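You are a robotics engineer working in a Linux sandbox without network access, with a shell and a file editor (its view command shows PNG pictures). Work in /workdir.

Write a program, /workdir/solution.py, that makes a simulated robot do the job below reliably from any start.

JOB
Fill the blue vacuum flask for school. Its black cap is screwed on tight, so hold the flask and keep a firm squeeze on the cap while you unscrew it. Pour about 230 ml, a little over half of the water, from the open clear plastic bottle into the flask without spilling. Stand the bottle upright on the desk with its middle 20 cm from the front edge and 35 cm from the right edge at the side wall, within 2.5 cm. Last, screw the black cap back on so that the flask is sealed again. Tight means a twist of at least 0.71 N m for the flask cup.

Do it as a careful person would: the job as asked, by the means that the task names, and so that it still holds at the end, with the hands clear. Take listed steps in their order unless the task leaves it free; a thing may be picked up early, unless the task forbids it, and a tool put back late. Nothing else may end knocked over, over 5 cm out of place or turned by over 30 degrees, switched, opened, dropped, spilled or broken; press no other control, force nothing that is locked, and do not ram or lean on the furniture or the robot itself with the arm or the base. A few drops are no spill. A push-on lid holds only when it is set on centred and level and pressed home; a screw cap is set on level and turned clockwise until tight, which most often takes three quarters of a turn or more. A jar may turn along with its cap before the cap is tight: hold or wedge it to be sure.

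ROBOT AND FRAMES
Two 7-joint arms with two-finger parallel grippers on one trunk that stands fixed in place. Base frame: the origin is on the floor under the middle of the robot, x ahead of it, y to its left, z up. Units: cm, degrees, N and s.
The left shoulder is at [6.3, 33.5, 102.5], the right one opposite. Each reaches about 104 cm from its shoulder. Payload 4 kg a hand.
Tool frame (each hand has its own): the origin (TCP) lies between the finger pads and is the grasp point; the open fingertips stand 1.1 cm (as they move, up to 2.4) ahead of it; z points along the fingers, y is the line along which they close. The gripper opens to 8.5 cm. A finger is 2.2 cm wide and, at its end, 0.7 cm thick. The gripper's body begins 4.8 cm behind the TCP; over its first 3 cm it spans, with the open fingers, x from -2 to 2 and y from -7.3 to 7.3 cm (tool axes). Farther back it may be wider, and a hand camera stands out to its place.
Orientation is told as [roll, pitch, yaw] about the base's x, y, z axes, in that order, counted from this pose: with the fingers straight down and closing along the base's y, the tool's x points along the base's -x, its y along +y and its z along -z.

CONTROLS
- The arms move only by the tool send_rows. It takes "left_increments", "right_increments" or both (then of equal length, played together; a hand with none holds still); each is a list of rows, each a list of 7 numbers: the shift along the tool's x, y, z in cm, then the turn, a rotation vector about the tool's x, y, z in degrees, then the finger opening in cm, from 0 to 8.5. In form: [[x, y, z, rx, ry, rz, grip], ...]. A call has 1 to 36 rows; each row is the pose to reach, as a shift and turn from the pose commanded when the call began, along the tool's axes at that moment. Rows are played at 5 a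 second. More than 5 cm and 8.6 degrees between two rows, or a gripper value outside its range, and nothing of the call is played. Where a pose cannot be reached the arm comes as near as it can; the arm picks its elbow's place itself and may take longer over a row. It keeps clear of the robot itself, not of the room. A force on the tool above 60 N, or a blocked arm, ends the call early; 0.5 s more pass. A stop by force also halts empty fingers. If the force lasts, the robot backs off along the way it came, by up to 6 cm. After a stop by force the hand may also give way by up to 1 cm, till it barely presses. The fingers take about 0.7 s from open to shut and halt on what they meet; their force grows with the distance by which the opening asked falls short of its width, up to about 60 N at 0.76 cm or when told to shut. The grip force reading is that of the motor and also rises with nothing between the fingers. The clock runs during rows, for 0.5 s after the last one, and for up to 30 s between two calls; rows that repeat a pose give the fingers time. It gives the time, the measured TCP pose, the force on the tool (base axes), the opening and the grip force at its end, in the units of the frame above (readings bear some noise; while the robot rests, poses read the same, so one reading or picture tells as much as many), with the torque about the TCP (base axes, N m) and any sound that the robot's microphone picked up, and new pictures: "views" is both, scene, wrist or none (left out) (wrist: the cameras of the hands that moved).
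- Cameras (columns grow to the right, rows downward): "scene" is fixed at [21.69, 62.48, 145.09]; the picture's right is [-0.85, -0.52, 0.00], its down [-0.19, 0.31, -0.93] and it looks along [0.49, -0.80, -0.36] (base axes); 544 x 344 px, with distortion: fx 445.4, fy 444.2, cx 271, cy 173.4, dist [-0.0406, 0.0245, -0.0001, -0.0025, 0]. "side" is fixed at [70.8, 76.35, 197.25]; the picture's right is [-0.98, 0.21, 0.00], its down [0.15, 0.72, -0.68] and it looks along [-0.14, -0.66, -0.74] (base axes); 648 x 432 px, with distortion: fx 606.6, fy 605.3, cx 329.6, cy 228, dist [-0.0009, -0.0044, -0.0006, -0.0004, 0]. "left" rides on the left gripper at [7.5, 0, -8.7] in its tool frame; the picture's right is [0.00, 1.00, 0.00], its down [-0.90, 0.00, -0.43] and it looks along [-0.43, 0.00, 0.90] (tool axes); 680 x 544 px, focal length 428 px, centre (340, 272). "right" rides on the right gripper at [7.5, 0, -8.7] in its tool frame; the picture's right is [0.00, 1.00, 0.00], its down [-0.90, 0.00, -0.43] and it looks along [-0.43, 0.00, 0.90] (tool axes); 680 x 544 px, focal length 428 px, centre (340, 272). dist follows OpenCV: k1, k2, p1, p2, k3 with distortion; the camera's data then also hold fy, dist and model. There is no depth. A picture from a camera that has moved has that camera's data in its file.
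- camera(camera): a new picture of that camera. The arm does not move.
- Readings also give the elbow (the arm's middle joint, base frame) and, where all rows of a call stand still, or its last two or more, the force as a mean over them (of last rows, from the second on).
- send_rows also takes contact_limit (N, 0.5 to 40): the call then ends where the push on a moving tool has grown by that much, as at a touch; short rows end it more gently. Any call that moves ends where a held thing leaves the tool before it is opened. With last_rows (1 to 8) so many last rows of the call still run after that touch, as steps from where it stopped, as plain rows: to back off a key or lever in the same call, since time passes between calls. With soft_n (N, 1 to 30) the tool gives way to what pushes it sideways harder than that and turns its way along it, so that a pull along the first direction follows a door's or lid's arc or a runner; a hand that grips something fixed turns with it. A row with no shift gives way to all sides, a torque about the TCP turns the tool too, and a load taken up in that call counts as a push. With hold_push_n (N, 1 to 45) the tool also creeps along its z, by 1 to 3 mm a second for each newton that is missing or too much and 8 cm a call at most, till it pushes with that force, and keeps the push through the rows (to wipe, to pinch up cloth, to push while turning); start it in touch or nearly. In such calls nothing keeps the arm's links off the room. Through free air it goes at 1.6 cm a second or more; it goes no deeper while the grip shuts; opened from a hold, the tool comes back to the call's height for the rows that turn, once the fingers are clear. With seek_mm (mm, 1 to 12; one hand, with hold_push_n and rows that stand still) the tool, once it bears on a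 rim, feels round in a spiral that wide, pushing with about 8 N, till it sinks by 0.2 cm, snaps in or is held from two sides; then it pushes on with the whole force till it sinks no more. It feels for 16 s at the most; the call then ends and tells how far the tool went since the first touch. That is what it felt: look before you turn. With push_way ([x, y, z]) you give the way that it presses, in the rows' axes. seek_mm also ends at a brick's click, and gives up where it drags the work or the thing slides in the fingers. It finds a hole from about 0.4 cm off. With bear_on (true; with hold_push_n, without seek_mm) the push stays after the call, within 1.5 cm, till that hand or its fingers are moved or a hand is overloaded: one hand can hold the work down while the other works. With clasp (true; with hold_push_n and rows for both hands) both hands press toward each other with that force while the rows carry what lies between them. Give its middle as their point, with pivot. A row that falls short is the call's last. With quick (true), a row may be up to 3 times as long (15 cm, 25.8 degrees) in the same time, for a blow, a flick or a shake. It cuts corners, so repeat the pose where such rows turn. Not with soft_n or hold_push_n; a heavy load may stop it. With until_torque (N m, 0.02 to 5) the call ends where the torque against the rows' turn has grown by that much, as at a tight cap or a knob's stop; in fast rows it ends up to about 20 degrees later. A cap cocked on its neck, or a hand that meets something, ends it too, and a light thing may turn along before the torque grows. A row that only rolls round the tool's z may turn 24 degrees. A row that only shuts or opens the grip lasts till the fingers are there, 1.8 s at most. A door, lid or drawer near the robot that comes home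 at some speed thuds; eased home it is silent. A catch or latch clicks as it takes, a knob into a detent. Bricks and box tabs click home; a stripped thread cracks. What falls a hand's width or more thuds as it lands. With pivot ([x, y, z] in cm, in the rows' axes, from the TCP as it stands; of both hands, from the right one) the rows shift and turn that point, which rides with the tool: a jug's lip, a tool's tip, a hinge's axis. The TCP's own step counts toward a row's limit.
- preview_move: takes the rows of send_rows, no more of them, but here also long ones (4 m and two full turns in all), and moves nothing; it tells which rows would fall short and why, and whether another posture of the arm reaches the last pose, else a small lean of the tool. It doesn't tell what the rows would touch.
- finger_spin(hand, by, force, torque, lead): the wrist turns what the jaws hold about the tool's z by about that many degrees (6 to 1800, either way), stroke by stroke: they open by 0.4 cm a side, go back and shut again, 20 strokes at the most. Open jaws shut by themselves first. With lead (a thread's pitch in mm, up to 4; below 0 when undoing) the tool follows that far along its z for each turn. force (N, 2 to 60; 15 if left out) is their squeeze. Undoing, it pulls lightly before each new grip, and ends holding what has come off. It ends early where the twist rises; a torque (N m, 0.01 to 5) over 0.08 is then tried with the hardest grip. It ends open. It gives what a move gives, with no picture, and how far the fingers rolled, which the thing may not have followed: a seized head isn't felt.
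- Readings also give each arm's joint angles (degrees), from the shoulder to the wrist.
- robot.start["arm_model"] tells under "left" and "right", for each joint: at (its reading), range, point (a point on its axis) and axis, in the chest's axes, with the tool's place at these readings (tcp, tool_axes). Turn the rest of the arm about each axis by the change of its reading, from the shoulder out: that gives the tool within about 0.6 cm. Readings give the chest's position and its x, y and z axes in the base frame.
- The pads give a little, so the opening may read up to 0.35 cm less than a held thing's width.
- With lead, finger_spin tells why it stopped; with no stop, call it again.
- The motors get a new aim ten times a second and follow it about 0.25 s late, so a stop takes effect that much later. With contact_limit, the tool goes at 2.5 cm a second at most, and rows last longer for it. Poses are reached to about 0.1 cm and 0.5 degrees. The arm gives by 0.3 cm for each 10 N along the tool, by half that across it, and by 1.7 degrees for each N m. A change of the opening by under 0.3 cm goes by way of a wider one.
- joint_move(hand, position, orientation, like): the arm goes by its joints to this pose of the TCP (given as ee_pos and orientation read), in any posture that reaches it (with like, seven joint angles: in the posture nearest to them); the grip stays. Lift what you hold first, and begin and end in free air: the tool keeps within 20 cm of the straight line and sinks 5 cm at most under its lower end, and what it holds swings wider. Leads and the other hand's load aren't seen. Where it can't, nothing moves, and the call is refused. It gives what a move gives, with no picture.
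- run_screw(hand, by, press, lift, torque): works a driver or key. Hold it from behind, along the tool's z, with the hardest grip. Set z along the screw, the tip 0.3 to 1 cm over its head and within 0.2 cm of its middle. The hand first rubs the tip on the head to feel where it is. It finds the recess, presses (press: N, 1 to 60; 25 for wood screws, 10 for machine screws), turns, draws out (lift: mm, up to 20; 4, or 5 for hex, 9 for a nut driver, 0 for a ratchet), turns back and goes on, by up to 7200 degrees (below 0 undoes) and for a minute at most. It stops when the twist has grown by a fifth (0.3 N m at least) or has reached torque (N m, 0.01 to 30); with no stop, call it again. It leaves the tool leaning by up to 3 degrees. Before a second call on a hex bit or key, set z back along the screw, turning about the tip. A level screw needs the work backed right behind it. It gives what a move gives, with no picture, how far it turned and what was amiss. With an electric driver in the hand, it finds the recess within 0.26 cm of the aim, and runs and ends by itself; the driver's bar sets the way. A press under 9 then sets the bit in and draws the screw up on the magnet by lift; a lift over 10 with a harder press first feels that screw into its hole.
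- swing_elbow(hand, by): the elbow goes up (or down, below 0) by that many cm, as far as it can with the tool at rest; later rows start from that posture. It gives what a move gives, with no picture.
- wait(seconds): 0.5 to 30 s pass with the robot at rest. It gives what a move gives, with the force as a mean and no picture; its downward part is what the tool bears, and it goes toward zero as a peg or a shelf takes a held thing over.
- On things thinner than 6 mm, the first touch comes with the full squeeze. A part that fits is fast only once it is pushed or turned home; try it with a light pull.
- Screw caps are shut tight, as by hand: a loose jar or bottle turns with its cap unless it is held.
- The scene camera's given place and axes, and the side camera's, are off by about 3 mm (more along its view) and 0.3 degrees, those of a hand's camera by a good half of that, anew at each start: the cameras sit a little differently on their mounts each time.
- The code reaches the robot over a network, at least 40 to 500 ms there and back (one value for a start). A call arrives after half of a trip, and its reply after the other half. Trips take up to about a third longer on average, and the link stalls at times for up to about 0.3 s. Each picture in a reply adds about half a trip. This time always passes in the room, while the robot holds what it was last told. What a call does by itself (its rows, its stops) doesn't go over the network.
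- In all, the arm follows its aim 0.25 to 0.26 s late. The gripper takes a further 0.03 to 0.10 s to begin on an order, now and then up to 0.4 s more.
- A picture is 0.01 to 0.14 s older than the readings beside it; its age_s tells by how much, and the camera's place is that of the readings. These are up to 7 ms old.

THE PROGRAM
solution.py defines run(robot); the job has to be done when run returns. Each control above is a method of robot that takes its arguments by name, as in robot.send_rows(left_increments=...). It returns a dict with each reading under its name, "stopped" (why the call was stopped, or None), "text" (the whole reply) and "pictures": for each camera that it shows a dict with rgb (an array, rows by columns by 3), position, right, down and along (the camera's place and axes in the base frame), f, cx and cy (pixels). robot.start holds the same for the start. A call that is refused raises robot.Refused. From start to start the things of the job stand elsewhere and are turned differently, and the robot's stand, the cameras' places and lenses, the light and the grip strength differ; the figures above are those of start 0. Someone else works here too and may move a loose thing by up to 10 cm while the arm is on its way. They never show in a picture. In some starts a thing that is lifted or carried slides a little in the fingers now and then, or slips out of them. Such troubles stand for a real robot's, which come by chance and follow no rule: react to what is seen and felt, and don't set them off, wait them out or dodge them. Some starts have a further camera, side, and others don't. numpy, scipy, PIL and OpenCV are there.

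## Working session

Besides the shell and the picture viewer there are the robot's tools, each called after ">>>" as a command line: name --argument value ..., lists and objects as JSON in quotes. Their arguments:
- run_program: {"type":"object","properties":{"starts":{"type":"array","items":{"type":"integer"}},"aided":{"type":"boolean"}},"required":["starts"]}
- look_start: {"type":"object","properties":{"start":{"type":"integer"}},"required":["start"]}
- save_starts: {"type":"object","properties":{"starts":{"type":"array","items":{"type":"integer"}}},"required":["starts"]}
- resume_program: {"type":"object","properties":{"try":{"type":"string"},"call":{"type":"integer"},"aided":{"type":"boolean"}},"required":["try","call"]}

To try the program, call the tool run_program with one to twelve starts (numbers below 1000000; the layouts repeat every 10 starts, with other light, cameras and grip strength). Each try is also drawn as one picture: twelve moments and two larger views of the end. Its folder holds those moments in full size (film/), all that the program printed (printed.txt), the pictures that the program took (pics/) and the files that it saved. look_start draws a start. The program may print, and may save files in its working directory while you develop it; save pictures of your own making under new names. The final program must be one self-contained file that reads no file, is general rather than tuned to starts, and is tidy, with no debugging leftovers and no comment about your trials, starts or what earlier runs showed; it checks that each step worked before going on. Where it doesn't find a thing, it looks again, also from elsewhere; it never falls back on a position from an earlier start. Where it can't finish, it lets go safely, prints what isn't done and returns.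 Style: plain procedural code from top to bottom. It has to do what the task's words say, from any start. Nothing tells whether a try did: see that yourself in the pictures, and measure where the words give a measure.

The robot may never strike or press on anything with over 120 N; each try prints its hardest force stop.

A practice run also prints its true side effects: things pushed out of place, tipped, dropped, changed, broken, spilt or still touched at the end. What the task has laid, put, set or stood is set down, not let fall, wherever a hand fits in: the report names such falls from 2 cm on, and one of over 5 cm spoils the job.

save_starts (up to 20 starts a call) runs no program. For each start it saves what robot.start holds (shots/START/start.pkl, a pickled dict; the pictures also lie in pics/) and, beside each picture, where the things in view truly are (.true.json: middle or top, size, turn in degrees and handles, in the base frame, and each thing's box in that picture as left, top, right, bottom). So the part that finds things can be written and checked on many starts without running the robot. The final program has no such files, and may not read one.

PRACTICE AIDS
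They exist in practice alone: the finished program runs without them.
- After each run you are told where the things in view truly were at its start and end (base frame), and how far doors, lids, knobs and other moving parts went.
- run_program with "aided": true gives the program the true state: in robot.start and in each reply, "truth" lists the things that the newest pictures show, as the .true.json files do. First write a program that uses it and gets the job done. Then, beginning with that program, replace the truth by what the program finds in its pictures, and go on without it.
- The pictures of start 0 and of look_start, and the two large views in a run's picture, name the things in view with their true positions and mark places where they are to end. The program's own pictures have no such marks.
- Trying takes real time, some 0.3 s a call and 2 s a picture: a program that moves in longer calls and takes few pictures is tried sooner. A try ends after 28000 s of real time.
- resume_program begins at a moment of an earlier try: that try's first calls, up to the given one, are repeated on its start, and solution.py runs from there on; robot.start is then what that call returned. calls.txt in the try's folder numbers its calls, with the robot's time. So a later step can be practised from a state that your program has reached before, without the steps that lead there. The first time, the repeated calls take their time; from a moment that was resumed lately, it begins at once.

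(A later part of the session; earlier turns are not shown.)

```bash
cd /workdir && cat src/d_move.py src/f_job.py
```

```text
# ---------------------------------------------------------------- moving

def reading(job, hand, name):
    return np.array(job['reading'][f'{hand}_{name}'], float)


def joints_now(job, hand):
    return reading(job, hand, 'joint angles')[None]


def tool_now(job, hand):
    turn = Rotation.from_euler('xyz', reading(job, hand, 'orientation'), degrees=True)
    return reading(job, hand, 'ee_pos'), turn.as_matrix() @ DOWNWARD_TOOL


def angle_between(axes, others):
    return np.degrees(Rotation.from_matrix(axes.T @ others).magnitude())


def play(job, hand, poses, grips=None, **options):
    """Plays poses as rows, with one finger opening each if given; tells why it was stopped, or None."""
    grips = [job['grip'][hand]] * len(poses) if grips is None else grips
    for first in range(0, len(poses), 36):
        part, (place, axes) = poses[first:first + 36], job['aim'][hand]
        rows = [[*((pose[:3] - place) @ axes).tolist(),
                 *Rotation.from_matrix(axes.T @ tool_axes(pose)).as_rotvec(degrees=True).tolist(), float(grip)]
                for pose, grip in zip(part, grips[first:])]
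        job['reading'] = job['robot'].send_rows(**{f'{hand}_increments': rows}, **options)
        job['pose'][hand], job['grip'][hand] = part[-1], rows[-1][-1]
        job['aim'][hand] = part[-1][:3], tool_axes(part[-1])
        if job['reading']['stopped']:
            take_stock(job, hand, part)
            return job['reading']['stopped']
    return None


def take_stock(job, hand, poses):
    """After a stop, the robot counts on from where its hands are."""
    job['aim'] = {side: tool_now(job, side) for side in SIDE}
    place, axes = job['aim'][hand]
    nearest = min(poses, key=lambda pose: norm(pose[:3] - place) + angle_between(tool_axes(pose), axes) / 2)
    job['pose'][hand] = np.concatenate([place, nearest[3:]])


def path(start, keys, cm, deg):
    return [pose for before, key in zip([start, *keys], keys) for pose in between(before, key, cm, deg)]


def move(job, hand, keys, cm=3.5, deg=7.5):
    """Goes through free air along the key poses and checks that the hand got there."""
    poses = path(job['pose'][hand], keys, cm, deg)
    stopped = play(job, hand, poses)
    if stopped:
        raise Setback(f'the {hand} hand was stopped: {stopped}')
    place, axes = tool_now(job, hand)
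    if norm(place - poses[-1][:3]) > 1.0 or angle_between(axes, tool_axes(poses[-1])) > 4:
        take_stock(job, hand, poses)
        raise Setback(f'the {hand} hand fell short of its aim')


def swing(job, hand, pose, posture):
    """Takes an empty hand to a pose and posture by its joints."""
    turn = Rotation.from_matrix(tool_axes(pose) @ DOWNWARD_TOOL).as_euler('xyz', degrees=True)
    try:
        job['reading'] = job['robot'].joint_move(hand=hand, position=pose[:3].tolist(), orientation=turn.tolist(), like=posture.tolist())
    except job['robot'].Refused as refusal:
        raise Setback(f'the {hand} arm cannot swing there: {refusal}')
    job['pose'][hand], job['aim'][hand] = pose, (pose[:3], tool_axes(pose))
    if job['reading']['stopped']:
        job['aim'] = {side: tool_now(job, side) for side in SIDE}
        job['pose'][hand] = pose_of(*job['aim'][hand])
        raise Setback(f'the {hand} arm was stopped: {job["reading"]["stopped"]}')
    if np.abs(joints_now(job, hand) - posture).max() > 40:
        raise Setback(f'the {hand} arm took another posture than planned')


def pose_of(place, axes):
    yaw, tilt, pitch = Rotation.from_matrix(axes @ LEVEL_TOOL.T).as_euler('ZXY', degrees=True)
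    return pose_at(place[:2], place[2], yaw, pitch, tilt)


def rest_pose(hand):
    return pose_at([40.0, 30.0 * SIDE[hand]], TRAVEL_Z + 7, -6.0 * SIDE[hand], 42.0)


def rest(job, hand):
    pose = rest_pose(hand)
    swing(job, hand, pose, postures(hand, pose[None], np.zeros(1), False)[0])


def set_fingers(job, hand, opening):
    """Opens or shuts the fingers and gives the gap between them."""
    play(job, hand, [job['pose'][hand]] * 2, [opening] * 2)
    return reading(job, hand, 'finger_gap')


def holds(job, hand, name):
    return job['grip'][hand] == SHUT and abs(reading(job, hand, 'finger_gap') - GRIP_WIDTH[name]) < 0.7


def grip(job, hand, name):
    set_fingers(job, hand, SHUT)
    if not holds(job, hand, name):
        raise Setback(f'the fingers did not close on the {name}')


def feel(job, hand, keys, cm):
    """Goes along the key poses, stays at the last, and gives the force on the hand there."""
    poses = path(job['pose'][hand], keys, cm, 5.0)
    stopped = play(job, hand, poses + poses[-1:] * 3)
    if stopped:
        raise Setback(f'the {hand} hand was stopped: {stopped}')
    return reading(job, hand, 'mean force')


def weigh(job, hand, seconds):
    job['reading'] = job['robot'].wait(seconds=seconds)
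    return -reading(job, hand, 'mean force')[2]


def lower(job, hand, z):
    """Lowers the hand towards a height till it feels a touch; tells whether it did."""
    start = job['pose'][hand]
    return bool(play(job, hand, between(start, changed(start, z=z), 0.5, 5.0), contact_limit=4))


def set_down(job, hand, keys, name):
    """Carries the thing in the hand along the key poses, stands it on the desk at the last and lets go."""
    move(job, hand, [*keys[:-1], shifted(keys[-1], 3 * UP)], cm=2.5, deg=6)
    job['exit'][hand] = [backed(keys[-1]), changed(backed(keys[-1]), z=TRAVEL_Z)]
    if not lower(job, hand, keys[-1][2] - 1.5) or not holds(job, hand, name):
        raise Setback(f'the {name} did not come to stand on the desk')
    set_fingers(job, hand, OPEN)
    job['exit'][hand][0][2] = max(job['exit'][hand][0][2], job['pose'][hand][2])


def withdraw(job, hand):
    """Lets go, backs out along the way that is noted for the hand, and brings the arm to rest."""
    if job['grip'][hand] != OPEN:
        set_fingers(job, hand, OPEN)
    now = job['pose'][hand]
    keys = job['exit'].pop(hand, None) or [changed(now, z=max(now[2], TRAVEL_Z))]
    if norm(now[:3] - rest_pose(hand)[:3]) > 0.5:
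        move(job, hand, keys[:1], cm=2)
        move(job, hand, keys[1:] or keys)
        rest(job, hand)


def look(job, hand):
    return view_of(job['robot'].camera(camera=hand)['pictures'][hand])


# ---------------------------------------------------------------- the steps

def survey(job):
    """Looks over the desk with both hands, from more places if need be, and notes where everything is."""
    first = {'left': [(40, 30, -6, 42), (43, 9, 0, 44), (42, 50, -4, 44)], 'right': [(40, -30, 6, 42), (43, -9, 0, 44)]}
    further = {'left': [(50, 46, 15, 48), (36, 20, 0, 55), (52, 12, 0, 42)], 'right': [(50, -28, -8, 48), (36, -20, 0, 55), (52, -4, 0, 42)]}
    needed = ['flask', 'bottle'] + ([] if job['cap_on'] else ['cap'])
    views = []
    for stations in (first, further):
        for hand in SIDE:
            for x, y, yaw, pitch in stations[hand]:
                move(job, hand, [pose_at([x, y], TRAVEL_Z + 7, yaw, pitch)], cm=4.5)
                views.append(look(job, hand))
            move(job, hand, [rest_pose(hand)], cm=4.5)
        if 'goal' not in job:
            desk = find_desk(views)
            if desk is None:
                continue
            job['corner'], job['desk_axes'] = desk
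            job['goal'] = from_desk(job, GOAL_FROM_FRONT, GOAL_FROM_RIGHT)
        job['things'] = {}
        for name in ['mug', 'lid'] + needed:
            place = search_desk(job, name, views)
            if place is not None and name in ('flask', 'bottle'):
                foot, shares = fit_edges(name, views, at_height(place))
                place = foot[:2] if (shares > 0.5).any() else None
            if place is not None:
                job['things'][name] = place
        if all(name in job['things'] for name in needed):
            return
    raise Setback('not found: ' + ', '.join(name for name in needed if name not in job['things']))


def recheck(job, hand, name, views):
    """Takes one more picture and corrects the thing's place; fails if it is not about where it was."""
    views.append(look(job, hand))
    foot, shares = fit_edges(name, views, at_height(job['things'][name]), reach=1.5)
    if not shares[-1] > 0.4 or norm(foot[:2] - job['things'][name]) > 2.0:
        raise Setback(f'the {name} is no longer where it was')
    job['things'][name] = foot[:2]


def approach(job, hand, name, poses_for, way, posture):
    """Brings the open fingers round an upright thing, looking at it again on the way."""
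    views = []
    swing(job, hand, poses_for(job['things'][name], way)[0], posture)
    recheck(job, hand, name, views)
    entry, near, _ = poses_for(job['things'][name], way)
    job['exit'][hand] = [entry]
    move(job, hand, [near])
    recheck(job, hand, name, views)
    entry, near, grasp = poses_for(job['things'][name], way)
    move(job, hand, [near])
    job['exit'][hand] = [near, entry]
    move(job, hand, [grasp], cm=1.5)
    return views


def hold_flask(job, way):
    holder = OTHER[way['hand']]
    approach(job, holder, 'flask', hold_poses, way, way['hold_posture'])
    grip(job, holder, 'flask')
    place, axes = tool_now(job, holder)
    job['things']['flask'] = job['things']['flask'] - axes[:2, 1] * ((job['things']['flask'] - place[:2]) @ axes[:2, 1])


def regrip(job, hand, pose):
    """Lets go of the cap, swings round it to the pose and grips it again."""
    now = job['pose'][hand]
    poses = [now, *between(now, pose, 1.0, 8.2), pose, pose]
    stopped = play(job, hand, poses, [OPEN] * (len(poses) - 1) + [SHUT])
    if stopped or not holds(job, hand, 'cap'):
        raise Setback('the fingers did not close on the cap')


def put_cap_down(job, way):
    hand, down = way['hand'], spot_pose(way['spot'], way)
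    job['exit'].pop(hand, None)
    set_down(job, hand, [changed(job['pose'][hand], z=CAP_CARRY_Z), changed(down, z=CAP_CARRY_Z), down], 'cap')


def open_flask(job):
    """Holds the flask, unscrews the cap stroke by stroke and stands it on the desk."""
    way = plan(job, 'unscrew the cap', plan_cap)
    hand = way['hand']
    hold_flask(job, way)
    entry, near, grasp = cap_poses(job['things']['flask'], way)
    swing(job, hand, entry, way['posture'])
    job['exit'][hand] = [grasp, near, entry]
    move(job, hand, [near])
    move(job, hand, [grasp], cm=1.5)
    turned = 0
    while True:
        regrip(job, hand, changed(grasp, yaw=grasp[3] - way['stroke']))
        rise = THREAD_PITCH * way['stroke'] / 360 if turned < 400 else 0
        grasp = shifted(grasp, rise * UP)
        if play(job, hand, between(job['pose'][hand], grasp, 1.0, 7.0 if turned else 4.0)):
            raise Setback('the cap does not turn')
        turned += way['stroke']
        if turned > 250 and feel(job, hand, [shifted(grasp, 0.6 * UP)], 0.6)[2] > -2.5:
            if feel(job, hand, [shifted(grasp, 1.5 * UP)], 0.5)[2] > -4:
                break
        if turned > 1000:
            raise Setback('the cap does not come off')
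        if turned > 250:
            play(job, hand, [grasp])
    job['cap_on'] = False
    print(f'The cap is off after {turned:.0f} degrees.')
    job['exit'].pop(hand)
    move(job, hand, [changed(grasp, z=CAP_CARRY_Z)], cm=1.2)
    put_cap_down(job, way)
    withdraw(job, hand)
    withdraw(job, OTHER[hand])


def mouth_in_hand(job, hand):
    """Where the bottle's mouth is from the TCP, in the load's axes, as the hand's camera shows its ring."""
    view, axes, tcp = look(job, hand), load_axes(job['pose'][hand]), tool_now(job, hand)[0]
    fits = [fit_edges('bottle', [view], tcp - (BOTTLE_GRIP_HEIGHT + slid) * axes[:, 2], axes, reach=0.8, free=3)
            for slid in (0, 0.8, 1.6, 2.4, -0.8)]
    foot, share = max(fits, key=lambda fit: np.nan_to_num(fit[1][0]))
    if not share[0] > 0.4:
        raise Setback('the bottle does not sit in the hand as it should')
    return (foot - tcp) @ axes + BOTTLE_HEIGHT * UP


def pour(job, way):
    """Tilts the bottle over the flask till its loss of weight is the water asked for, and rights it again."""
    hand, flask = way['hand'], job['things']['flask']
    mouth = mouth_in_hand(job, hand)

    def tilt_to(tilt, step):
        start = abs(job['pose'][hand][5])
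        tilts = np.linspace(start, tilt, int(abs(tilt - start) / step) + 2)[1:]
        stopped = play(job, hand, [pour_pose(flask, way, angle, mouth) for angle in tilts])
        if stopped:
            raise Setback(f'the {hand} hand was stopped: {stopped}')

    def tilt_that_keeps(weight):
        return BRIM_TILT + (BRIM_WEIGHT - weight) / WEIGHT_PER_DEGREE

    try:
        tilt_to(62, 6)
        mouth = mouth_in_hand(job, hand)
        move(job, hand, [pour_pose(flask, way, 62, mouth)], cm=1)
        weight = weigh(job, hand, 4)
        full = weight + job['poured'] / ML_PER_NEWTON
        tilt = tilt_that_keeps(full - POUR_ML / ML_PER_NEWTON) - 1.0
        for _ in range(3):
            tilt_to(min(tilt_that_keeps(weight) - 1.5, tilt), 3)
            tilt_to(tilt, 0.3)
            for _ in range(8):
                job['poured'] = (full - weigh(job, hand, 1.6)) * ML_PER_NEWTON
                missing = POUR_ML - job['poured'] - 14
                if missing < 0 or tilt >= 100:
                    break
                tilt = min(tilt + np.clip(missing / 30, 0.3, 2.0), 100)
                tilt_to(tilt, 0.4)
            tilt_to(62, 5)
            weight = weigh(job, hand, 4)
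            job['poured'] = (full - weight) * ML_PER_NEWTON
            if job['poured'] > POUR_ML - POUR_SHORTFALL:
                print(f'{job["poured"]:.0f} ml are in the flask.')
                return
        raise Setback('too little water has come out')
    finally:
        tilt_to(0, 7)


def move_bottle(job):
    """Takes the bottle, pours if that is still to do, and stands it at the goal."""
    pouring = job['poured'] <= POUR_ML - POUR_SHORTFALL
    way = plan(job, 'handle the bottle', plan_bottle, pouring)
    hand = way['hand']
    views = approach(job, hand, 'bottle', bottle_poses, way, way['posture'])
    recheck(job, hand, 'bottle', views)
    grip(job, hand, 'bottle')
    taken = job['pose'][hand]
    job['exit'].pop(hand)
    if pouring:
        keys = carry_poses(taken, pour_pose(job['things']['flask'], way, 0), way['lift_in'], way['bow_in'])
        move(job, hand, keys, cm=2.5, deg=6)
        pour(job, way)
    entry, near, stand = goal_poses(job['goal'], way)
    set_down(job, hand, carry_poses(job['pose'][hand], stand, way['lift_out'], way['bow_out']), 'bottle')
    job['exit'][hand][1] = entry
    withdraw(job, hand)


def seat_cap(job, hand, home):
    """Slips the cap over the neck, shifting it towards wherever it bears on the rim; gives the pose that did it."""
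    hover = shifted(home, (FLASK_RIM - CAP_SEAT + 0.6) * UP)
    for attempt in range(9):
        move(job, hand, [hover], cm=1.0)
        hover_aim = shifted(hover, 0.6 * (hover - pose_of(*tool_now(job, hand)))[:2])
        force = feel(job, hand, [hover_aim, shifted(hover_aim, -1.35 * UP)], 0.45)
        if not holds(job, hand, 'cap'):
            raise Setback('the cap has left the hand')
        if force[2] < 2.0:
            job['cap_on'] = True
            lower(job, hand, home[2] - 0.6)
            if job['pose'][hand][2] < home[2] + 1.2:
                return job['pose'][hand]
            job['cap_on'] = False
            force = reading(job, hand, 'force')
        torque, depth = reading(job, hand, 'torque'), CAP_GRIP_HEIGHT / 100
        bearing = np.array([-torque[1] - depth * force[0], torque[0] - depth * force[1]])
        move(job, hand, [changed(job['pose'][hand], z=hover[2])], cm=1.0)
        hover = shifted(hover, 0.22 * unit(bearing))
    raise Setback('the cap does not slip over the neck')


def screw_tight(job, hand, start, stroke):
    """Turns the cap clockwise under a light push, stroke by stroke, till the twist shows that it is tight."""
    turned, snug = 0, False
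    while turned < 1000:
        pressed = shifted(start, -0.2 * UP)
        end = changed(shifted(pressed, -THREAD_PITCH * stroke / 360 * UP), yaw=start[3] - stroke)
        if not snug:
            snug = bool(play(job, hand, [pressed, *between(pressed, end, 1.0, 4.0)], until_torque=0.4))
        while snug and job['pose'][hand][3] > end[3] + 3:
            now = job['pose'][hand]
            play(job, hand, [changed(now, yaw=now[3] - 2.0)] * 2)
            twist = reading(job, hand, 'torque')[2]
            if twist >= SEAL_TORQUE:
                return turned + start[3] - now[3], twist
        turned += stroke
        regrip(job, hand, start)
    raise Setback('the cap does not get tight')


def seal_flask(job):
    """Holds the flask, fetches the cap, sets it on level and screws it tight."""
    way = plan(job, 'screw the cap on', plan_cap)
    hand = way['hand']
    hold_flask(job, way)
    entry, near, grasp = cap_poses(job['things']['flask'], way)
    swing(job, hand, entry, way['posture'])
    if job['cap_on']:
        move(job, hand, [near])
        job['exit'][hand] = [grasp, near, entry]
        regrip(job, hand, grasp)
    else:
        over = changed(grasp, z=CAP_CARRY_Z)
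        move(job, hand, [over])
        neck, share = fit_edges('neck', [look(job, hand)], at_height(job['things']['flask']), reach=0.8)
        if not share[0] > 0.3:
            raise Setback('the neck of the flask is not where it should be')
        views, down = [], spot_pose(job['things']['cap'], way)
        move(job, hand, [changed(backed(down, 5), z=CAP_CARRY_Z), backed(down)])
        recheck(job, hand, 'cap', views)
        way['spot'] = job['things']['cap']
        down = spot_pose(way['spot'], way)
        move(job, hand, [backed(down), down], cm=1.5)
        grip(job, hand, 'cap')
        try:
            move(job, hand, [changed(down, z=CAP_CARRY_Z), over], cm=2.5, deg=6)
            view, expected = look(job, hand), tool_now(job, hand)[0] - CAP_GRIP_HEIGHT * UP
            foot, share = fit_edges('cap', [view], expected, reach=1.0, free=3)
            if not share[0] > 0.35 or norm(foot - expected) > 0.9:
                raise Setback('the cap has slid in the fingers')
            in_hand = fit_edges('cap', [view], expected, reach=0.6)[0] - expected
            grasp = seat_cap(job, hand, cap_poses(neck[:2] - in_hand[:2], way)[2])
        except Setback:
            if holds(job, hand, 'cap'):
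                put_cap_down(job, way)
            raise
        job['exit'][hand] = [grasp, near, entry]
    turned, twist = screw_tight(job, hand, grasp, way['stroke'])
    job['sealed'] = True
    print(f'The cap is tight after {turned:.0f} degrees, with {twist:.2f} N m.')
    withdraw(job, hand)
    withdraw(job, OTHER[hand])


def still_to_do(job):
    """What is left, as (words, step) pairs in their order."""
    dry = job['poured'] <= POUR_ML - POUR_SHORTFALL
    placed = 'bottle' in job['things'] and norm(job['things']['bottle'] - job['goal']) < GOAL_TOLERANCE
    steps = [(dry and job['cap_on'], 'unscrew the cap', open_flask), (dry, 'pour the water', move_bottle),
             (not placed, 'stand the bottle at its place', move_bottle), (not job['sealed'], 'screw the cap on', seal_flask)]
    return [(words, step) for needed, words, step in steps if needed]


def run(robot):
    job = {'robot': robot, 'reading': robot.start, 'arms': read_arms(robot.start), 'dice': np.random.default_rng(0),
           'grip': dict.fromkeys(SIDE, OPEN), 'exit': {}, 'things': {}, 'cap_on': True, 'poured': 0.0, 'sealed': False}
    job['aim'] = {hand: tool_now(job, hand) for hand in SIDE}
    job['pose'] = {hand: pose_of(*job['aim'][hand]) for hand in SIDE}
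    setbacks = 0
    while setbacks < 3:
        try:
            for hand in sorted(SIDE, key=lambda side: -job['pose'][side][2]):
                withdraw(job, hand)
            survey(job)
            steps = still_to_do(job)
            if not steps:
                print('The job is done.')
                return
            steps[0][1](job)
        except Setback as setback:
            print(f'Setback: {setback}.')
            setbacks += 1
        except Stuck as reason:
            print(f'Giving up: {reason}.')
            break
    print('Not done: ' + ', '.join(words for words, _ in still_to_do(job)) + '.')
```

```bash
cd /workdir && cat dev/trace.py; ls runs/016_start40 runs/016_start40/pics | head -80; for s in 40 41 43 46; do echo == $s; grep -n -i "fit bottle\|PLAN\|setback" runs/016_start$s/trace.txt | cut -c1-420; done
```

```text
# ======== development trace ========
import time as _time, builtins as _b
np.set_printoptions(precision=2, suppress=True, linewidth=200)
_log = open('trace.txt', 'w'); _T = {}; _t0 = _time.time(); _n = [0]
def _w(*a): _b.print(*a, file=_log, flush=True)
def print(*a): _b.print(*a); _w('##', *a)
def _fmt(v): return np.round(np.array(v, float), 2).tolist()
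class _R:
    def __init__(s, r): s._r = r; s.start = r.start; s.Refused = r.Refused
    def __getattr__(s, name):
        def call(**k):
            import sys
            fr = sys._getframe(1); who = []
            while fr and len(who) < 4:
                who.append(fr.f_code.co_name); fr = fr.f_back
            _n[0] += 1
            r = getattr(s._r, name)(**k)
            h = k.get('hand') or k.get('camera') or ('left' if 'left_increments' in k else 'right' if 'right_increments' in k else _T.get('h', 'right')); _T['h'] = h
            o = f"[{_n[0]}] {_time.time()-_t0:.0f}s {'<'.join(who[1:])} {h[0].upper()}"
            if name == 'camera':
                o += ' PIC ' + ' '.join(f"{t['name'].split()[-1]}{t['centre']}y{t['yaw']:.0f}t{t['tilt']}" for t in r.get('truth') or [] if t['name'] in ('vacuum flask', 'water bottle', 'flask cup'))
            else:
                o += f" t={r['t']} p={r[h+'_ee_pos']} F={r.get(h+'_mean force', r[h+'_force'])} T={r[h+'_torque']} g={r[h+'_finger_gap']}/{r[h+'_finger_force']:.0f}"
                if name == 'joint_move': o += f" q={np.round(r[h+'_joint angles'])} like={np.round(k['like'])}"
                elif name == 'send_rows' and len(k[h+'_increments']) > 8: o += f" q={np.round(r[h+'_joint angles'])}"
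                ex = [l for l in r['text'].split('\n') if l and not l.startswith(('left_', 'right_', 'chest', 't:'))]
                if ex: o += ' ' + str(ex)
            _w(o); return r
        return call
_fit, _plan, _survey, _run = fit_edges, plan, survey, run
def fit_edges(name, views, foot, *a, **k):
    r = _fit(name, views, foot, *a, **k); _w('   fit', name, _fmt(foot), '->', _fmt(r[0]), _fmt(r[1])); return r
def plan(job, what, *a):
    t = _time.time(); w = _plan(job, what, *a)
    _w('   PLAN', what, f'{_time.time()-t:.0f}s', ' '.join(f"{k}={np.round(v, 1) if k != 'hand' else v}" for k, v in w.items() if k not in ('other', 'pose', 'joints', 'posture', 'hold_posture'))); return w
def survey(job):
    _survey(job); _w('   SURVEY', _fmt(job['goal']), {k: _fmt(v) for k, v in job['things'].items()})
def run(robot):
    _run(_R(robot)); _b.print('real', round(_time.time() - _t0))
runs/016_start40:
calls.txt
film
film.png
pics
printed.txt
solution.py
trace.txt

runs/016_start40/pics:
000_left.json
000_left.png
000_right.json
000_right.png
000_scene.json
000_scene.png
000_side.json
000_side.png
010_left.json
010_left.png
012_left.json
012_left.png
015_left.json
015_left.png
018_right.json
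018_right.png
020_right.json
020_right.png
025_right.json
025_right.png
027_right.json
027_right.png
079_left.json
079_left.png
081_left.json
081_left.png
083_left.json
083_left.png
087_right.json
087_right.png
089_right.json
089_right.png
093_right.json
093_right.png
095_right.json
095_right.png
098_right.json
098_right.png
102_right.json
102_right.png
104_right.json
104_right.png
127_left.json
127_left.png
129_left.json
129_left.png
131_left.json
131_left.png
134_right.json
134_right.png
136_right.json
136_right.png
140_right.json
140_right.png
142_right.json
142_right.png
148_left.json
148_left.png
151_left.json
151_left.png
155_left.json
155_left.png
195_left.json
195_left.png
197_left.json
197_left.png
199_left.json
199_left.png
202_right.json
202_right.png
== 40
20:   fit bottle [74.79, -1.35, 78.0] -> [74.54, -1.12, 78.0] [0.89, 0.94, nan, 0.8, 0.93]
22:   PLAN unscrew the cap 15s cost=44.3 hold_yaw=-10.1 hold_pitch=5.2 hold_height=9.8 hold_look=38.6 cap_yaw=-7.4 cap_pitch=55.4 stroke=57.9 spot_yaw=-5.4 spot_bearing=88.0 spot_distance=19.8 spot=[78.  28.6] hand=left
80:   fit bottle [74.29, -1.35, 78.0] -> [74.56, -1.13, 78.0] [0.89, 0.95, nan, 0.82, 0.93]
82:   PLAN handle the bottle 35s cost=22.3 bottle_yaw=59.5 bottle_pitch=13.1 bottle_look=22.4 pour_yaw=84.9 pour_side=-1.0 lift_in=17.2 bow_in=7.0 goal_yaw=31.8 lift_out=5.9 bow_out=-15.2 hand=right
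85:   fit bottle [74.56, -1.13, 78.0] -> [74.72, -1.38, 78.0] [0.91]
88:   fit bottle [74.72, -1.38, 78.0] -> [74.72, -1.39, 78.0] [0.9, 0.85]
92:   fit bottle [74.72, -1.39, 78.0] -> [74.72, -1.4, 78.0] [0.9, 0.86, 0.87]
96:   fit bottle [62.68, 9.9, 86.58] -> [63.46, 13.02, 85.8] [0.65]
97:   fit bottle [62.68, 9.9, 85.78] -> [63.08, 14.17, 85.52] [0.71]
98:   fit bottle [62.68, 9.9, 84.98] -> [62.37, 9.96, 84.41] [0.1]
99:   fit bottle [62.68, 9.9, 84.18] -> [62.38, 10.01, 84.38] [0.1]
100:   fit bottle [62.68, 9.9, 87.38] -> [62.92, 10.59, 86.44] [0.83]
103:   fit bottle [57.0, 9.65, 97.99] -> [56.93, 13.11, 97.06] [0.68]
104:   fit bottle [56.29, 9.71, 97.61] -> [56.5, 13.66, 97.71] [0.72]
105:   fit bottle [55.59, 9.78, 97.24] -> [55.71, 9.08, 97.7] [0.16]
106:   fit bottle [54.89, 9.84, 96.86] -> [55.72, 9.47, 97.5] [0.17]
107:   fit bottle [57.7, 9.59, 98.36] -> [56.97, 12.18, 97.32] [0.65]
139:   fit bottle [76.67, -15.37, 78.0] -> [76.61, -15.22, 78.0] [0.71, 0.84, nan, 0.92, 0.96]
141:   PLAN screw the cap on 2s cost=15.6 hold_yaw=50.7 hold_pitch=5.0 hold_height=8.8 hold_look=35.1 cap_yaw=10.7 cap_pitch=57.6 stroke=63.6 spot_yaw=11.1 spot_bearing=151.6 spot_distance=17.4 spot=[78.  27.6] hand=left
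211:   fit bottle [76.67, -15.37, 78.0] -> [76.65, -15.26, 78.0] [0.65, 0.85, nan, 0.93, 0.95]
== 41
20:   fit bottle [54.6, -22.96, 78.0] -> [54.54, -22.96, 78.0] [nan, 0.95, nan, 0.8, 0.87]
22:   PLAN unscrew the cap 17s cost=21.0 hold_yaw=-22.2 hold_pitch=12.8 hold_height=8.2 hold_look=37.3 cap_yaw=-3.2 cap_pitch=68.4 stroke=65.1 spot_yaw=-36.7 spot_bearing=68.4 spot_distance=18.3 spot=[66.8 13.1] hand=left
78:   fit bottle [54.6, -22.96, 78.0] -> [54.56, -23.0, 78.0] [nan, 0.98, nan, 0.71, 0.86]
80:   PLAN handle the bottle 46s cost=34.1 bottle_yaw=-55.2 bottle_pitch=13.9 bottle_look=34.2 pour_yaw=-29.6 pour_side=0.6 lift_in=5.4 bow_in=-2.2 goal_yaw=-19.8 lift_out=13.8 bow_out=-2.6 hand=right
83:   fit bottle [54.56, -23.0, 78.0] -> [54.62, -23.07, 78.0] [0.82]
86:   fit bottle [54.62, -23.07, 78.0] -> [54.6, -23.07, 78.0] [0.82, 0.78]
90:   fit bottle [54.6, -23.07, 78.0] -> [54.57, -23.06, 78.0] [0.83, 0.79, 0.78]
94:   fit bottle [52.72, -16.68, 86.54] -> [53.07, -16.91, 86.21] [0.88]
95:   fit bottle [52.72, -16.68, 85.74] -> [57.06, -19.16, 84.68] [0.64]
96:   fit bottle [52.72, -16.68, 84.94] -> [55.85, -18.65, 83.79] [0.43]
97:   fit bottle [52.72, -16.68, 84.14] -> [52.48, -17.17, 83.97] [0.28]
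98:   fit bottle [52.72, -16.68, 87.34] -> [53.12, -16.53, 87.01] [0.4]
101:   fit bottle [49.69, -21.18, 97.85] -> [49.91, -21.53, 97.68] [0.89]
102:   fit bottle [49.34, -21.8, 97.47] -> [53.47, -25.2, 96.95] [0.68]
103:   fit bottle [49.0, -22.41, 97.1] -> [48.73, -22.21, 97.06] [0.31]
104:   fit bottle [48.65, -23.02, 96.72] -> [48.78, -22.26, 97.04] [0.31]
105:   fit bottle [50.04, -20.57, 98.22] -> [49.75, -20.31, 97.76] [0.54]
139:   fit bottle [67.09, -19.91, 78.0] -> [67.13, -19.78, 78.0] [nan, 0.86, nan, 0.89, 0.84]
141:   PLAN screw the cap on 3s cost=15.2 hold_yaw=-21.2 hold_pitch=8.7 hold_height=8.3 hold_look=31.1 cap_yaw=-13.6 cap_pitch=75.4 stroke=97.2 spot_yaw=-41.5 spot_bearing=195.8 spot_distance=27.4 spot=[66.9 13.1] hand=left
204:   fit bottle [67.09, -19.91, 78.0] -> [67.11, -19.8, 78.0] [nan, 0.85, nan, 0.85, 0.84]
== 43
20:   fit bottle [74.07, -26.25, 78.0] -> [74.3, -26.32, 78.0] [nan, 0.84, nan, 0.87, 0.97]
22:   PLAN unscrew the cap 13s cost=20.2 hold_yaw=6.6 hold_pitch=6.7 hold_height=8.6 hold_look=19.4 cap_yaw=32.6 cap_pitch=52.3 stroke=83.1 spot_yaw=38.3 spot_bearing=127.8 spot_distance=25.3 spot=[62.3 36.1] hand=left
74:   fit bottle [74.07, -26.25, 78.0] -> [74.29, -26.3, 78.0] [nan, 0.83, nan, 0.85, 0.95]
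76:   PLAN handle the bottle 19s cost=10.8 bottle_yaw=-34.6 bottle_pitch=2.8 bottle_look=25.7 pour_yaw=-34.4 pour_side=0.6 lift_in=7.5 bow_in=4.0 goal_yaw=-37.4 lift_out=8.0 bow_out=2.1 hand=left
79:   fit bottle [74.29, -26.3, 78.0] -> [74.6, -26.18, 78.0] [0.86]
82:   fit bottle [74.6, -26.18, 78.0] -> [74.6, -26.18, 78.0] [0.86, 0.1]
83:## Setback: the bottle is no longer where it was.
100:   fit bottle [74.07, -26.25, 78.0] -> [74.29, -26.34, 78.0] [nan, 0.84, nan, 0.89, 0.96]
102:   PLAN handle the bottle 8s cost=15.1 bottle_yaw=-32.0 bottle_pitch=10.0 bottle_look=37.9 pour_yaw=-63.2 pour_side=1.0 lift_in=10.4 bow_in=-2.4 goal_yaw=-37.4 lift_out=9.0 bow_out=-5.0 hand=left
105:   fit bottle [74.29, -26.34, 78.0] -> [74.57, -26.16, 78.0] [0.86]
108:   fit bottle [74.57, -26.16, 78.0] -> [74.56, -26.17, 78.0] [0.86, 0.91]
112:   fit bottle [74.56, -26.17, 78.0] -> [74.56, -26.16, 78.0] [0.86, 0.9, 0.5]
116:   fit bottle [64.56, 9.52, 86.52] -> [66.13, 7.32, 85.78] [0.82]
117:   fit bottle [64.56, 9.52, 85.72] -> [66.26, 6.69, 85.66] [0.87]
118:   fit bottle [64.56, 9.52, 84.92] -> [63.85, 11.71, 86.31] [0.41]
119:   fit bottle [64.56, 9.52, 84.12] -> [64.74, 9.63, 84.0] [0.2]
120:   fit bottle [64.56, 9.52, 87.32] -> [64.56, 9.52, 87.32] [nan]
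123:   fit bottle [58.53, 10.07, 98.2] -> [59.26, 7.14, 97.95] [0.77]
124:   fit bottle [57.9, 9.75, 97.82] -> [59.77, 5.9, 97.52] [0.87]
125:   fit bottle [57.27, 9.43, 97.45] -> [58.09, 9.56, 97.39] [0.14]
126:   fit bottle [56.64, 9.11, 97.07] -> [57.9, 9.38, 97.05] [0.18]
127:   fit bottle [59.16, 10.39, 98.57] -> [58.77, 9.22, 97.94] [0.67]
161:   fit bottle [71.17, -15.22, 78.0] -> [71.04, -15.13, 78.0] [nan, 0.78, nan, 0.87, 0.88]
163:   PLAN screw the cap on 2s cost=17.3 hold_yaw=3.2 hold_pitch=13.7 hold_height=8.5 hold_look=19.2 cap_yaw=25.6 cap_pitch=44.7 stroke=70.1 spot_yaw=20.0 spot_bearing=205.9 spot_distance=22.7 spot=[63.1 35.9] hand=left
230:   fit bottle [71.17, -15.22, 78.0] -> [71.03, -15.14, 78.0] [nan, 0.76, nan, 0.93, 0.84]
== 46
20:   fit bottle [54.43, -16.74, 78.0] -> [54.49, -16.44, 78.0] [nan, 0.91, nan, 0.6, 0.83]
22:   PLAN unscrew the cap 19s cost=17.2 hold_yaw=-55.0 hold_pitch=9.8 hold_height=8.3 hold_look=39.8 cap_yaw=84.7 cap_pitch=52.9 stroke=89.7 spot_yaw=60.9 spot_bearing=308.1 spot_distance=16.0 spot=[64.8  8.4] hand=right
76:   fit bottle [54.43, -16.74, 78.0] -> [54.5, -16.5, 78.0] [nan, 0.9, nan, 0.71, 0.76]
78:   PLAN handle the bottle 51s cost=22.0 bottle_yaw=-50.2 bottle_pitch=13.4 bottle_look=38.0 pour_yaw=-6.9 pour_side=0.5 lift_in=22.4 bow_in=2.3 goal_yaw=-29.0 lift_out=12.1 bow_out=-3.9 hand=right
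81:   fit bottle [54.5, -16.5, 78.0] -> [54.66, -16.48, 78.0] [0.78]
84:   fit bottle [54.66, -16.48, 78.0] -> [54.54, -16.52, 78.0] [0.78, 0.77]
88:   fit bottle [54.54, -16.52, 78.0] -> [54.52, -16.53, 78.0] [0.78, 0.76, 0.91]
92:   fit bottle [53.09, 6.29, 86.48] -> [53.72, 6.14, 86.14] [0.69]
93:   fit bottle [53.09, 6.29, 85.68] -> [57.87, 5.71, 84.84] [0.69]
94:   fit bottle [53.09, 6.29, 84.88] -> [53.13, 6.52, 85.73] [0.35]
95:   fit bottle [53.09, 6.29, 84.08] -> [52.61, 5.55, 84.25] [0.13]
96:   fit bottle [53.09, 6.29, 87.28] -> [53.13, 6.43, 87.17] [0.44]
```

```bash
cd /workdir && cat dev/mont.py; cat dev/t_see.py | head -60; python3 dev/mont.py /tmp/m1.png 3 0.75 runs/016_start40/pics/095_right.png runs/016_start40/pics/098_right.png runs/016_start40/pics/102_right.png runs/016_start40/pics/104_right.png $(ls runs/016_start43/pics/*left.png | sed -n '10,11p'); sed -n 83,135p runs/016_start40/trace.txt | cut -c1-300
```

```text
import sys
from PIL import Image, ImageDraw
out,cols,scale=sys.argv[1],int(sys.argv[2]),float(sys.argv[3]); fs=sys.argv[4:]
ims=[Image.open(f).convert('RGB') for f in fs]
ims=[im.resize((int(im.width*scale),int(im.height*scale)),Image.LANCZOS) for im in ims]
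w=max(i.width for i in ims); h=max(i.height for i in ims)
M=Image.new('RGB',(w*cols,h*((len(ims)+cols-1)//cols)))
for i,im in enumerate(ims):
    ImageDraw.Draw(im).text((3,3),fs[i].replace('runs/','').replace('pics/',''),fill=(255,255,0)); M.paste(im,((i%cols)*w,(i//cols)*h))
M.save(out)
import sys,time,pickle,glob,json,numpy as np
np.set_printoptions(precision=2,suppress=True,linewidth=170)
for f in 'a_head b_kin c_plan e_see'.split(): exec(open(f'/workdir/src/{f}.py').read())
LAY=[((77.4,8.8),(74.8,-1.1),57,-50),((60,-3.9),(54.6,-23.1),47,-55),((61.1,-15.1),(80.2,-2.5),57,-50),((77.6,15.9),(74.7,-26.4),52,-50),((64.1,21.8),(56.3,5.6),52,-55),((76.6,22),(70.5,6.4),52,-50),((54.9,21),(54.7,-16.7),47,-50),((62.7,41),(74.3,21.8),52,-50),((71.3,16),(63.5,-16.7),52,-50),((71.8,26),(61.2,-5.2),47,-50)]
from PIL import Image
def loadpic(path):
    c=json.load(open(path.replace('.png','.json'))); c['rgb']=np.array(Image.open(path).convert('RGB')); return c
def overlay(pic,name,foot,axes=np.eye(3),size=420):
    v=view_of(pic); P=np.concatenate([project(v,silhouette(v,o,foot,axes,90)[0]) for o,_,_ in EDGES[name]])
    Q=np.clip(P,0,[680,544]); c=(Q.min(0)+Q.max(0))/2; h=(Q.max(0)-Q.min(0)).max()/2+10; k=size/2/h
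    M=np.array([[k,0,size/2-k*c[0]],[0,k,size/2-k*c[1]]]); im=cv2.warpAffine(pic['rgb'],M,(size,size),flags=cv2.INTER_CUBIC)
    im=(255*(im/255)**0.7).astype(np.uint8)
    for p in P*k+M[:,2]: cv2.circle(im,tuple(int(x*16) for x in p),14,(255,0,0),-1,cv2.LINE_AA,4)
    return im
def sheet(ims,cols,out='/tmp/m1.png'):
    ims=ims+[ims[0]*0]*(-len(ims)%cols); Image.fromarray(np.vstack([np.hstack(ims[i:i+cols]) for i in range(0,len(ims),cols)])).save(out)
if __name__=='__main__':
  for d in sorted(glob.glob('/workdir/runs/015_*')):
    s=int(d.split('start')[1]); f,b,x0,y0=LAY[s%10]; t=time.time()
    V=[view_of(p) for p in pickle.load(open(d+'/survey.pkl','rb'))]
    r=find_desk(V); print(s,'desk',r and (r[0]-[x0,y0],r[1][0]),f'{time.time()-t:.1f}s')
    job={'corner':np.array([x0,y0],float),'desk_axes':np.eye(2),'things':{'flask':np.array(f)}}
    for n,tr in (('flask',f),('bottle',b),('lid',(x0+9,y0+25)),('mug',(0,0)),('cap',(0,0))):
        p=search_desk(job,n,V); o=f'   {n} {None if p is None else (p-tr).round(1)} {np.array(job["dbg"])}'
        if n=='mug' and p is not None: job['things']['mug']=p
        if n in('flask','bottle','mug') and p is not None:
            ft,sh=fit_edges(n,V,at_height(p)); o+=f' fit {ft[:2]-tr} {sh}'
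        print(o,end='')
    print(f' {time.time()-t:.1f}s')
[72] 415s approach<move_bottle<run R t=193.5 p=[69.57, -9.5, 117.95] F=[-0.5, 0.3, 0.1] T=[0.02, 0.0, -0.03] g=8.51/0 q=[ 19.  29.  33.  82. -88.  70. 100.] like=[ 21.  30.  36.  82. -89.  72. 101.]
[73] 417s recheck<approach<move_bottle R PIC flask[77.4, 8.6, 90.6]y145t0 bottle[74.8, -1.1, 88.6]y-179t0
   fit bottle [74.56, -1.13, 78.0] -> [74.72, -1.38, 78.0] [0.91]
[74] 421s move<approach<move_bottle R t=195.9 p=[69.76, -9.98, 92.36] F=[0.7, 0.9, 0.0] T=[0.02, -0.01, 0.02] g=8.51/0 ["right joints allow a turn about the tool's z of: [330.0, -30.0]"]
[75] 423s recheck<approach<move_bottle R PIC flask[77.4, 8.6, 90.6]y145t0 bottle[74.8, -1.1, 88.6]y-179t0 cup[78.1, 28.6, 81.3]y-169t0
   fit bottle [74.72, -1.38, 78.0] -> [74.72, -1.39, 78.0] [0.9, 0.85]
[76] 425s move<approach<move_bottle R t=197.0 p=[69.73, -9.83, 92.36] F=[-0.2, 0.6, 0.6] T=[0.03, 0.0, 0.0] g=8.51/0 ["right joints allow a turn about the tool's z of: [330.0, -30.0]"]
[77] 427s move<approach<move_bottle R t=199.0 p=[74.66, -1.51, 89.8] F=[0.0, -0.7, -0.5] T=[0.02, -0.01, 0.01] g=8.51/0 ["right joints allow a turn about the tool's z of: [330.0, -80.0]"]
[78] 429s recheck<move_bottle<run R PIC flask[77.4, 8.6, 90.6]y145t0 bottle[74.8, -1.1, 88.6]y-179t0 cup[78.1, 28.6, 81.3]y-169t0
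   fit bottle [74.72, -1.39, 78.0] -> [74.72, -1.4, 78.0] [0.9, 0.86, 0.87]
[79] 432s set_fingers<grip<move_bottle R t=200.7 p=[74.63, -1.53, 89.91] F=[-0.24, 0.26, 0.06] T=[0.04, -0.04, -0.02] g=5.99/45 ["right joints allow a turn about the tool's z of: [330.0, -80.0]"]
[80] 442s move<move_bottle<run R t=205.5 p=[62.68, 9.9, 98.58] F=[0.2, 0.0, -4.4] T=[-0.06, 0.06, 0.08] g=5.99/45 q=[  23.   53.   18.   84. -103.   78.  133.] ["right joints allow a turn about the tool's z of: [310.0, -40.0]"]
[81] 445s mouth_in_hand<pour<move_bottle R PIC flask[77.4, 8.6, 90.6]y145t0 bottle[62.7, 10.4, 97.3]y-154t1 cup[78.1, 28.6, 81.3]y-169t0
   fit bottle [62.68, 9.9, 86.58] -> [63.46, 13.02, 85.8] [0.65]
   fit bottle [62.68, 9.9, 85.78] -> [63.08, 14.17, 85.52] [0.71]
   fit bottle [62.68, 9.9, 84.98] -> [62.37, 9.96, 84.41] [0.1]
   fit bottle [62.68, 9.9, 84.18] -> [62.38, 10.01, 84.38] [0.1]
   fit bottle [62.68, 9.9, 87.38] -> [62.92, 10.59, 86.44] [0.83]
[82] 452s tilt_to<pour<move_bottle R t=208.7 p=[67.55, 8.7, 103.62] F=[-1.1, 0.6, -3.5] T=[-0.06, -0.16, -0.05] g=5.99/45 q=[ 14.  64.  12.  53. -95.  90.  54.] ["right joints allow a turn about the tool's z of: [220.0, -120.0]"]
[83] 454s mouth_in_hand<pour<move_bottle R PIC flask[77.4, 8.6, 90.6]y145t0 bottle[66.5, 9.3, 103.0]y-132t62 cup[78.1, 28.6, 81.3]y-169t0
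   fit bottle [57.0, 9.65, 97.99] -> [56.93, 13.11, 97.06] [0.68]
   fit bottle [56.29, 9.71, 97.61] -> [56.5, 13.66, 97.71] [0.72]
   fit bottle [55.59, 9.78, 97.24] -> [55.71, 9.08, 97.7] [0.16]
   fit bottle [54.89, 9.84, 96.86] -> [55.72, 9.47, 97.5] [0.17]
   fit bottle [57.7, 9.59, 98.36] -> [56.97, 12.18, 97.32] [0.65]
[84] 465s move<pour<move_bottle R t=210.5 p=[68.09, 5.49, 103.5] F=[0.2, 0.2, -3.5] T=[-0.03, -0.16, 0.08] g=5.99/46 ["right joints allow a turn about the tool's z of: [220.0, -120.0]"]
[85] 481s pour<move_bottle<run R t=215.1 p=[68.07, 5.53, 103.47] F=[0.07, -0.11, -4.2] T=[-0.03, -0.13, 0.02] g=5.99/45
[86] 505s tilt_to<pour<move_bottle R t=216.8 p=[67.84, 5.52, 104.53] F=[-0.1, -0.1, -4.6] T=[-0.07, -0.13, 0.03] g=5.99/46 ["right joints allow a turn about the tool's z of: [210.0, -140.0]"]
[87] 747s tilt_to<pour<move_bottle R t=224.7 p=[67.84, 5.52, 106.07] F=[-0.2, -1.3, -3.3] T=[-0.05, -0.06, 0.03] g=5.99/46 q=[ 10.  65.   9.  50. -96.  95.  28.] ["right joints allow a turn about the tool's z of: [200.0, -150.0]"]
[88] 765s tilt_to<pour<move_bottle R t=225.7 p=[67.87, 5.53, 106.14] F=[0.0, 0.1, -2.5] T=[-0.02, -0.08, 0.02] g=5.99/46 ["right joints allow a turn about the tool's z of: [200.0, -150.0]"]
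[89] 823s pour<move_bottle<run R t=227.8 p=[67.87, 5.52, 106.13] F=[-0.16, -0.08, -2.57] T=[-0.03, -0.09, -0.01] g=5.99/45
[90] 850s tilt_to<pour<move_bottle R t=229.4 p=[67.9, 5.5, 106.39] F=[0.5, 0.1, -1.5] T=[-0.02, -0.04, 0.0] g=5.99/45 ["right joints allow a turn about the tool's z of: [200.0, -150.0]"]
[91] 885s pour<move_bottle<run R t=231.6 p=[67.9, 5.51, 106.39] F=[-0.28, 0.02, -1.85] T=[-0.01, -0.08, 0.0] g=5.99/44
[92] 923s tilt_to<pour<move_bottle R t=233.4 p=[67.96, 5.54, 103.63] F=[0.2, 0.5, -1.3] T=[-0.03, -0.12, 0.05] g=5.99/45 ["right joints allow a turn about the tool's z of: [220.0, -120.0]"]
[93] 943s pour<move_bottle<run R t=238.0 p=[67.96, 5.55, 103.58] F=[-0.01, 0.05, -1.73] T=[-0.02, -0.12, 0.0] g=5.99/44
## 252 ml are in the flask.
[94] 949s tilt_to<pour<move_bottle R t=240.5 p=[62.62, 5.93, 99.39] F=[0.7, -0.2, -2.4] T=[0.0, 0.0, 0.03] g=5.99/44 q=[ 19.  52.  18.  85. -99.  82. 133.] ["right joints allow a turn about the tool's z of: [310.0, -40.0]"]
[95] 961s move<set_down<move_bottle R t=245.2 p=[76.75, -15.43, 92.97] F=[-0.2, -0.4, -1.4] T=[-0.05, 0.02, 0.04] g=5.99/45 q=[  17.   53.   23.  106. -146.   66.  151.] ["right joints allow a turn about the tool's z of: [360.0, -90.0]"]
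[96] 975s lower<set_down<move_bottle R t=247.5 p=[76.64, -15.39, 89.9] F=[0.9, 0.0, -0.3] T=[-0.01, -0.03, 0.03] g=5.99/45 q=[  17.   57.   23.  106. -148.   70.  154.] ["right joints allow a turn about the tool's z of: [360.0, -90.0]", "stopped in row 8 (right hand): the force on the tool changed b
[97] 978s set_fingers<set_down<move_bottle R t=248.5 p=[76.66, -15.39, 89.92] F=[0.5, -0.2, 0.0] T=[0.01, 0.0, 0.03] g=8.5/0 ["right joints allow a turn about the tool's z of: [360.0, -90.0]"]
[98] 982s move<withdraw<move_bottle R t=250.1 p=[68.41, -20.57, 92.34] F=[-0.2, 0.2, 0.4] T=[-0.02, 0.0, -0.01] g=8.5/0 ["right joints allow a turn about the tool's z of: [360.0, -90.0]"]
[99] 986s move<withdraw<move_bottle R t=252.3 p=[68.62, -20.42, 118.1] F=[-0.6, -0.4, -0.1] T=[0.01, -0.01, 0.03] g=8.5/0 ["right joints allow a turn about the tool's z of: [270.0, -70.0]"]
[100] 998s rest<withdraw<move_bottle R t=258.0 p=[39.99, -29.97, 125.02] F=[-1.0, 0.1, 0.1] T=[0.0, 0.0, 0.01] g=8.5/0 q=[  2. -28.   0. 107.  -4.  53.   5.] like=[  3. -28.   0. 107.  -3.  53.   4.]
[101] 1000s move<survey<survey L t=258.8 p=[39.96, 29.99, 124.99] F=[0.2, 0.3, 0.8] T=[-0.01, -0.02, 0.04] g=8.5/0 ["left joints allow a turn about the tool's z of: [240.0, -240.0]"]
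[102] 1011s survey<survey<run L PIC flask[77.4, 8.6, 90.6]y145t0 bottle[77.0, -15.1, 88.6]y153t0
[103] 1015s move<survey<survey L t=260.8 p=[43.11, 9.04, 124.96] F=[0.1, -0.8, 0.0] T=[0.03, 0.03, -0.01] g=8.5/0 ["left joints allow a turn about the tool's z of: [230.0, -120.0]"]
[104] 1018s survey<survey<run L PIC flask[77.4, 8.6, 90.6]y145t0 bottle[77.0, -15.1, 88.6]y153t0
[105] 1025s move<survey<survey L t=263.6 p=[42.14, 50.27, 125.09] F=[-0.7, 0.1, -0.1] T=[-0.02, -0.01, -0.01] g=8.5/0 q=[  5. -18.  39.  97. -20.  62.  45.] ["left joints allow a turn about the tool's z of: [210.0, -230.0]"]
[106] 1028s survey<survey<run L PIC flask[77.4, 8.6, 90.6]y145t0 bottle[77.0, -15.1, 88.6]y153t0
[107] 1032s move<survey<survey L t=265.3 p=[39.95, 30.03, 125.12] F=[0.9, -0.1, 1.1] T=[0.02, -0.01, 0.02] g=8.5/0 ["left joints allow a turn about the tool's z of: [240.0, -240.0]"]
[108] 1034s move<survey<survey R t=266.1 p=[40.0, -29.98, 125.01] F=[0.13, -0.25, 0.35] T=[0.02, 0.0, -0.03] g=8.5/0 ["right joints allow a turn about the tool's z of: [240.0, -240.0]"]
[109] 1037s survey<survey<run R PIC flask[77.4, 8.6, 90.6]y145t0 bottle[77.0, -15.1, 88.6]y153t0
[110] 1041s move<survey<survey R t=268.0 p=[43.05, -9.11, 125.12] F=[-0.3, 0.5, -0.1] T=[0.03, 0.01, -0.04] g=8.5/0 ["right joints allow a turn about the tool's z of: [150.0, -230.0]"]
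```

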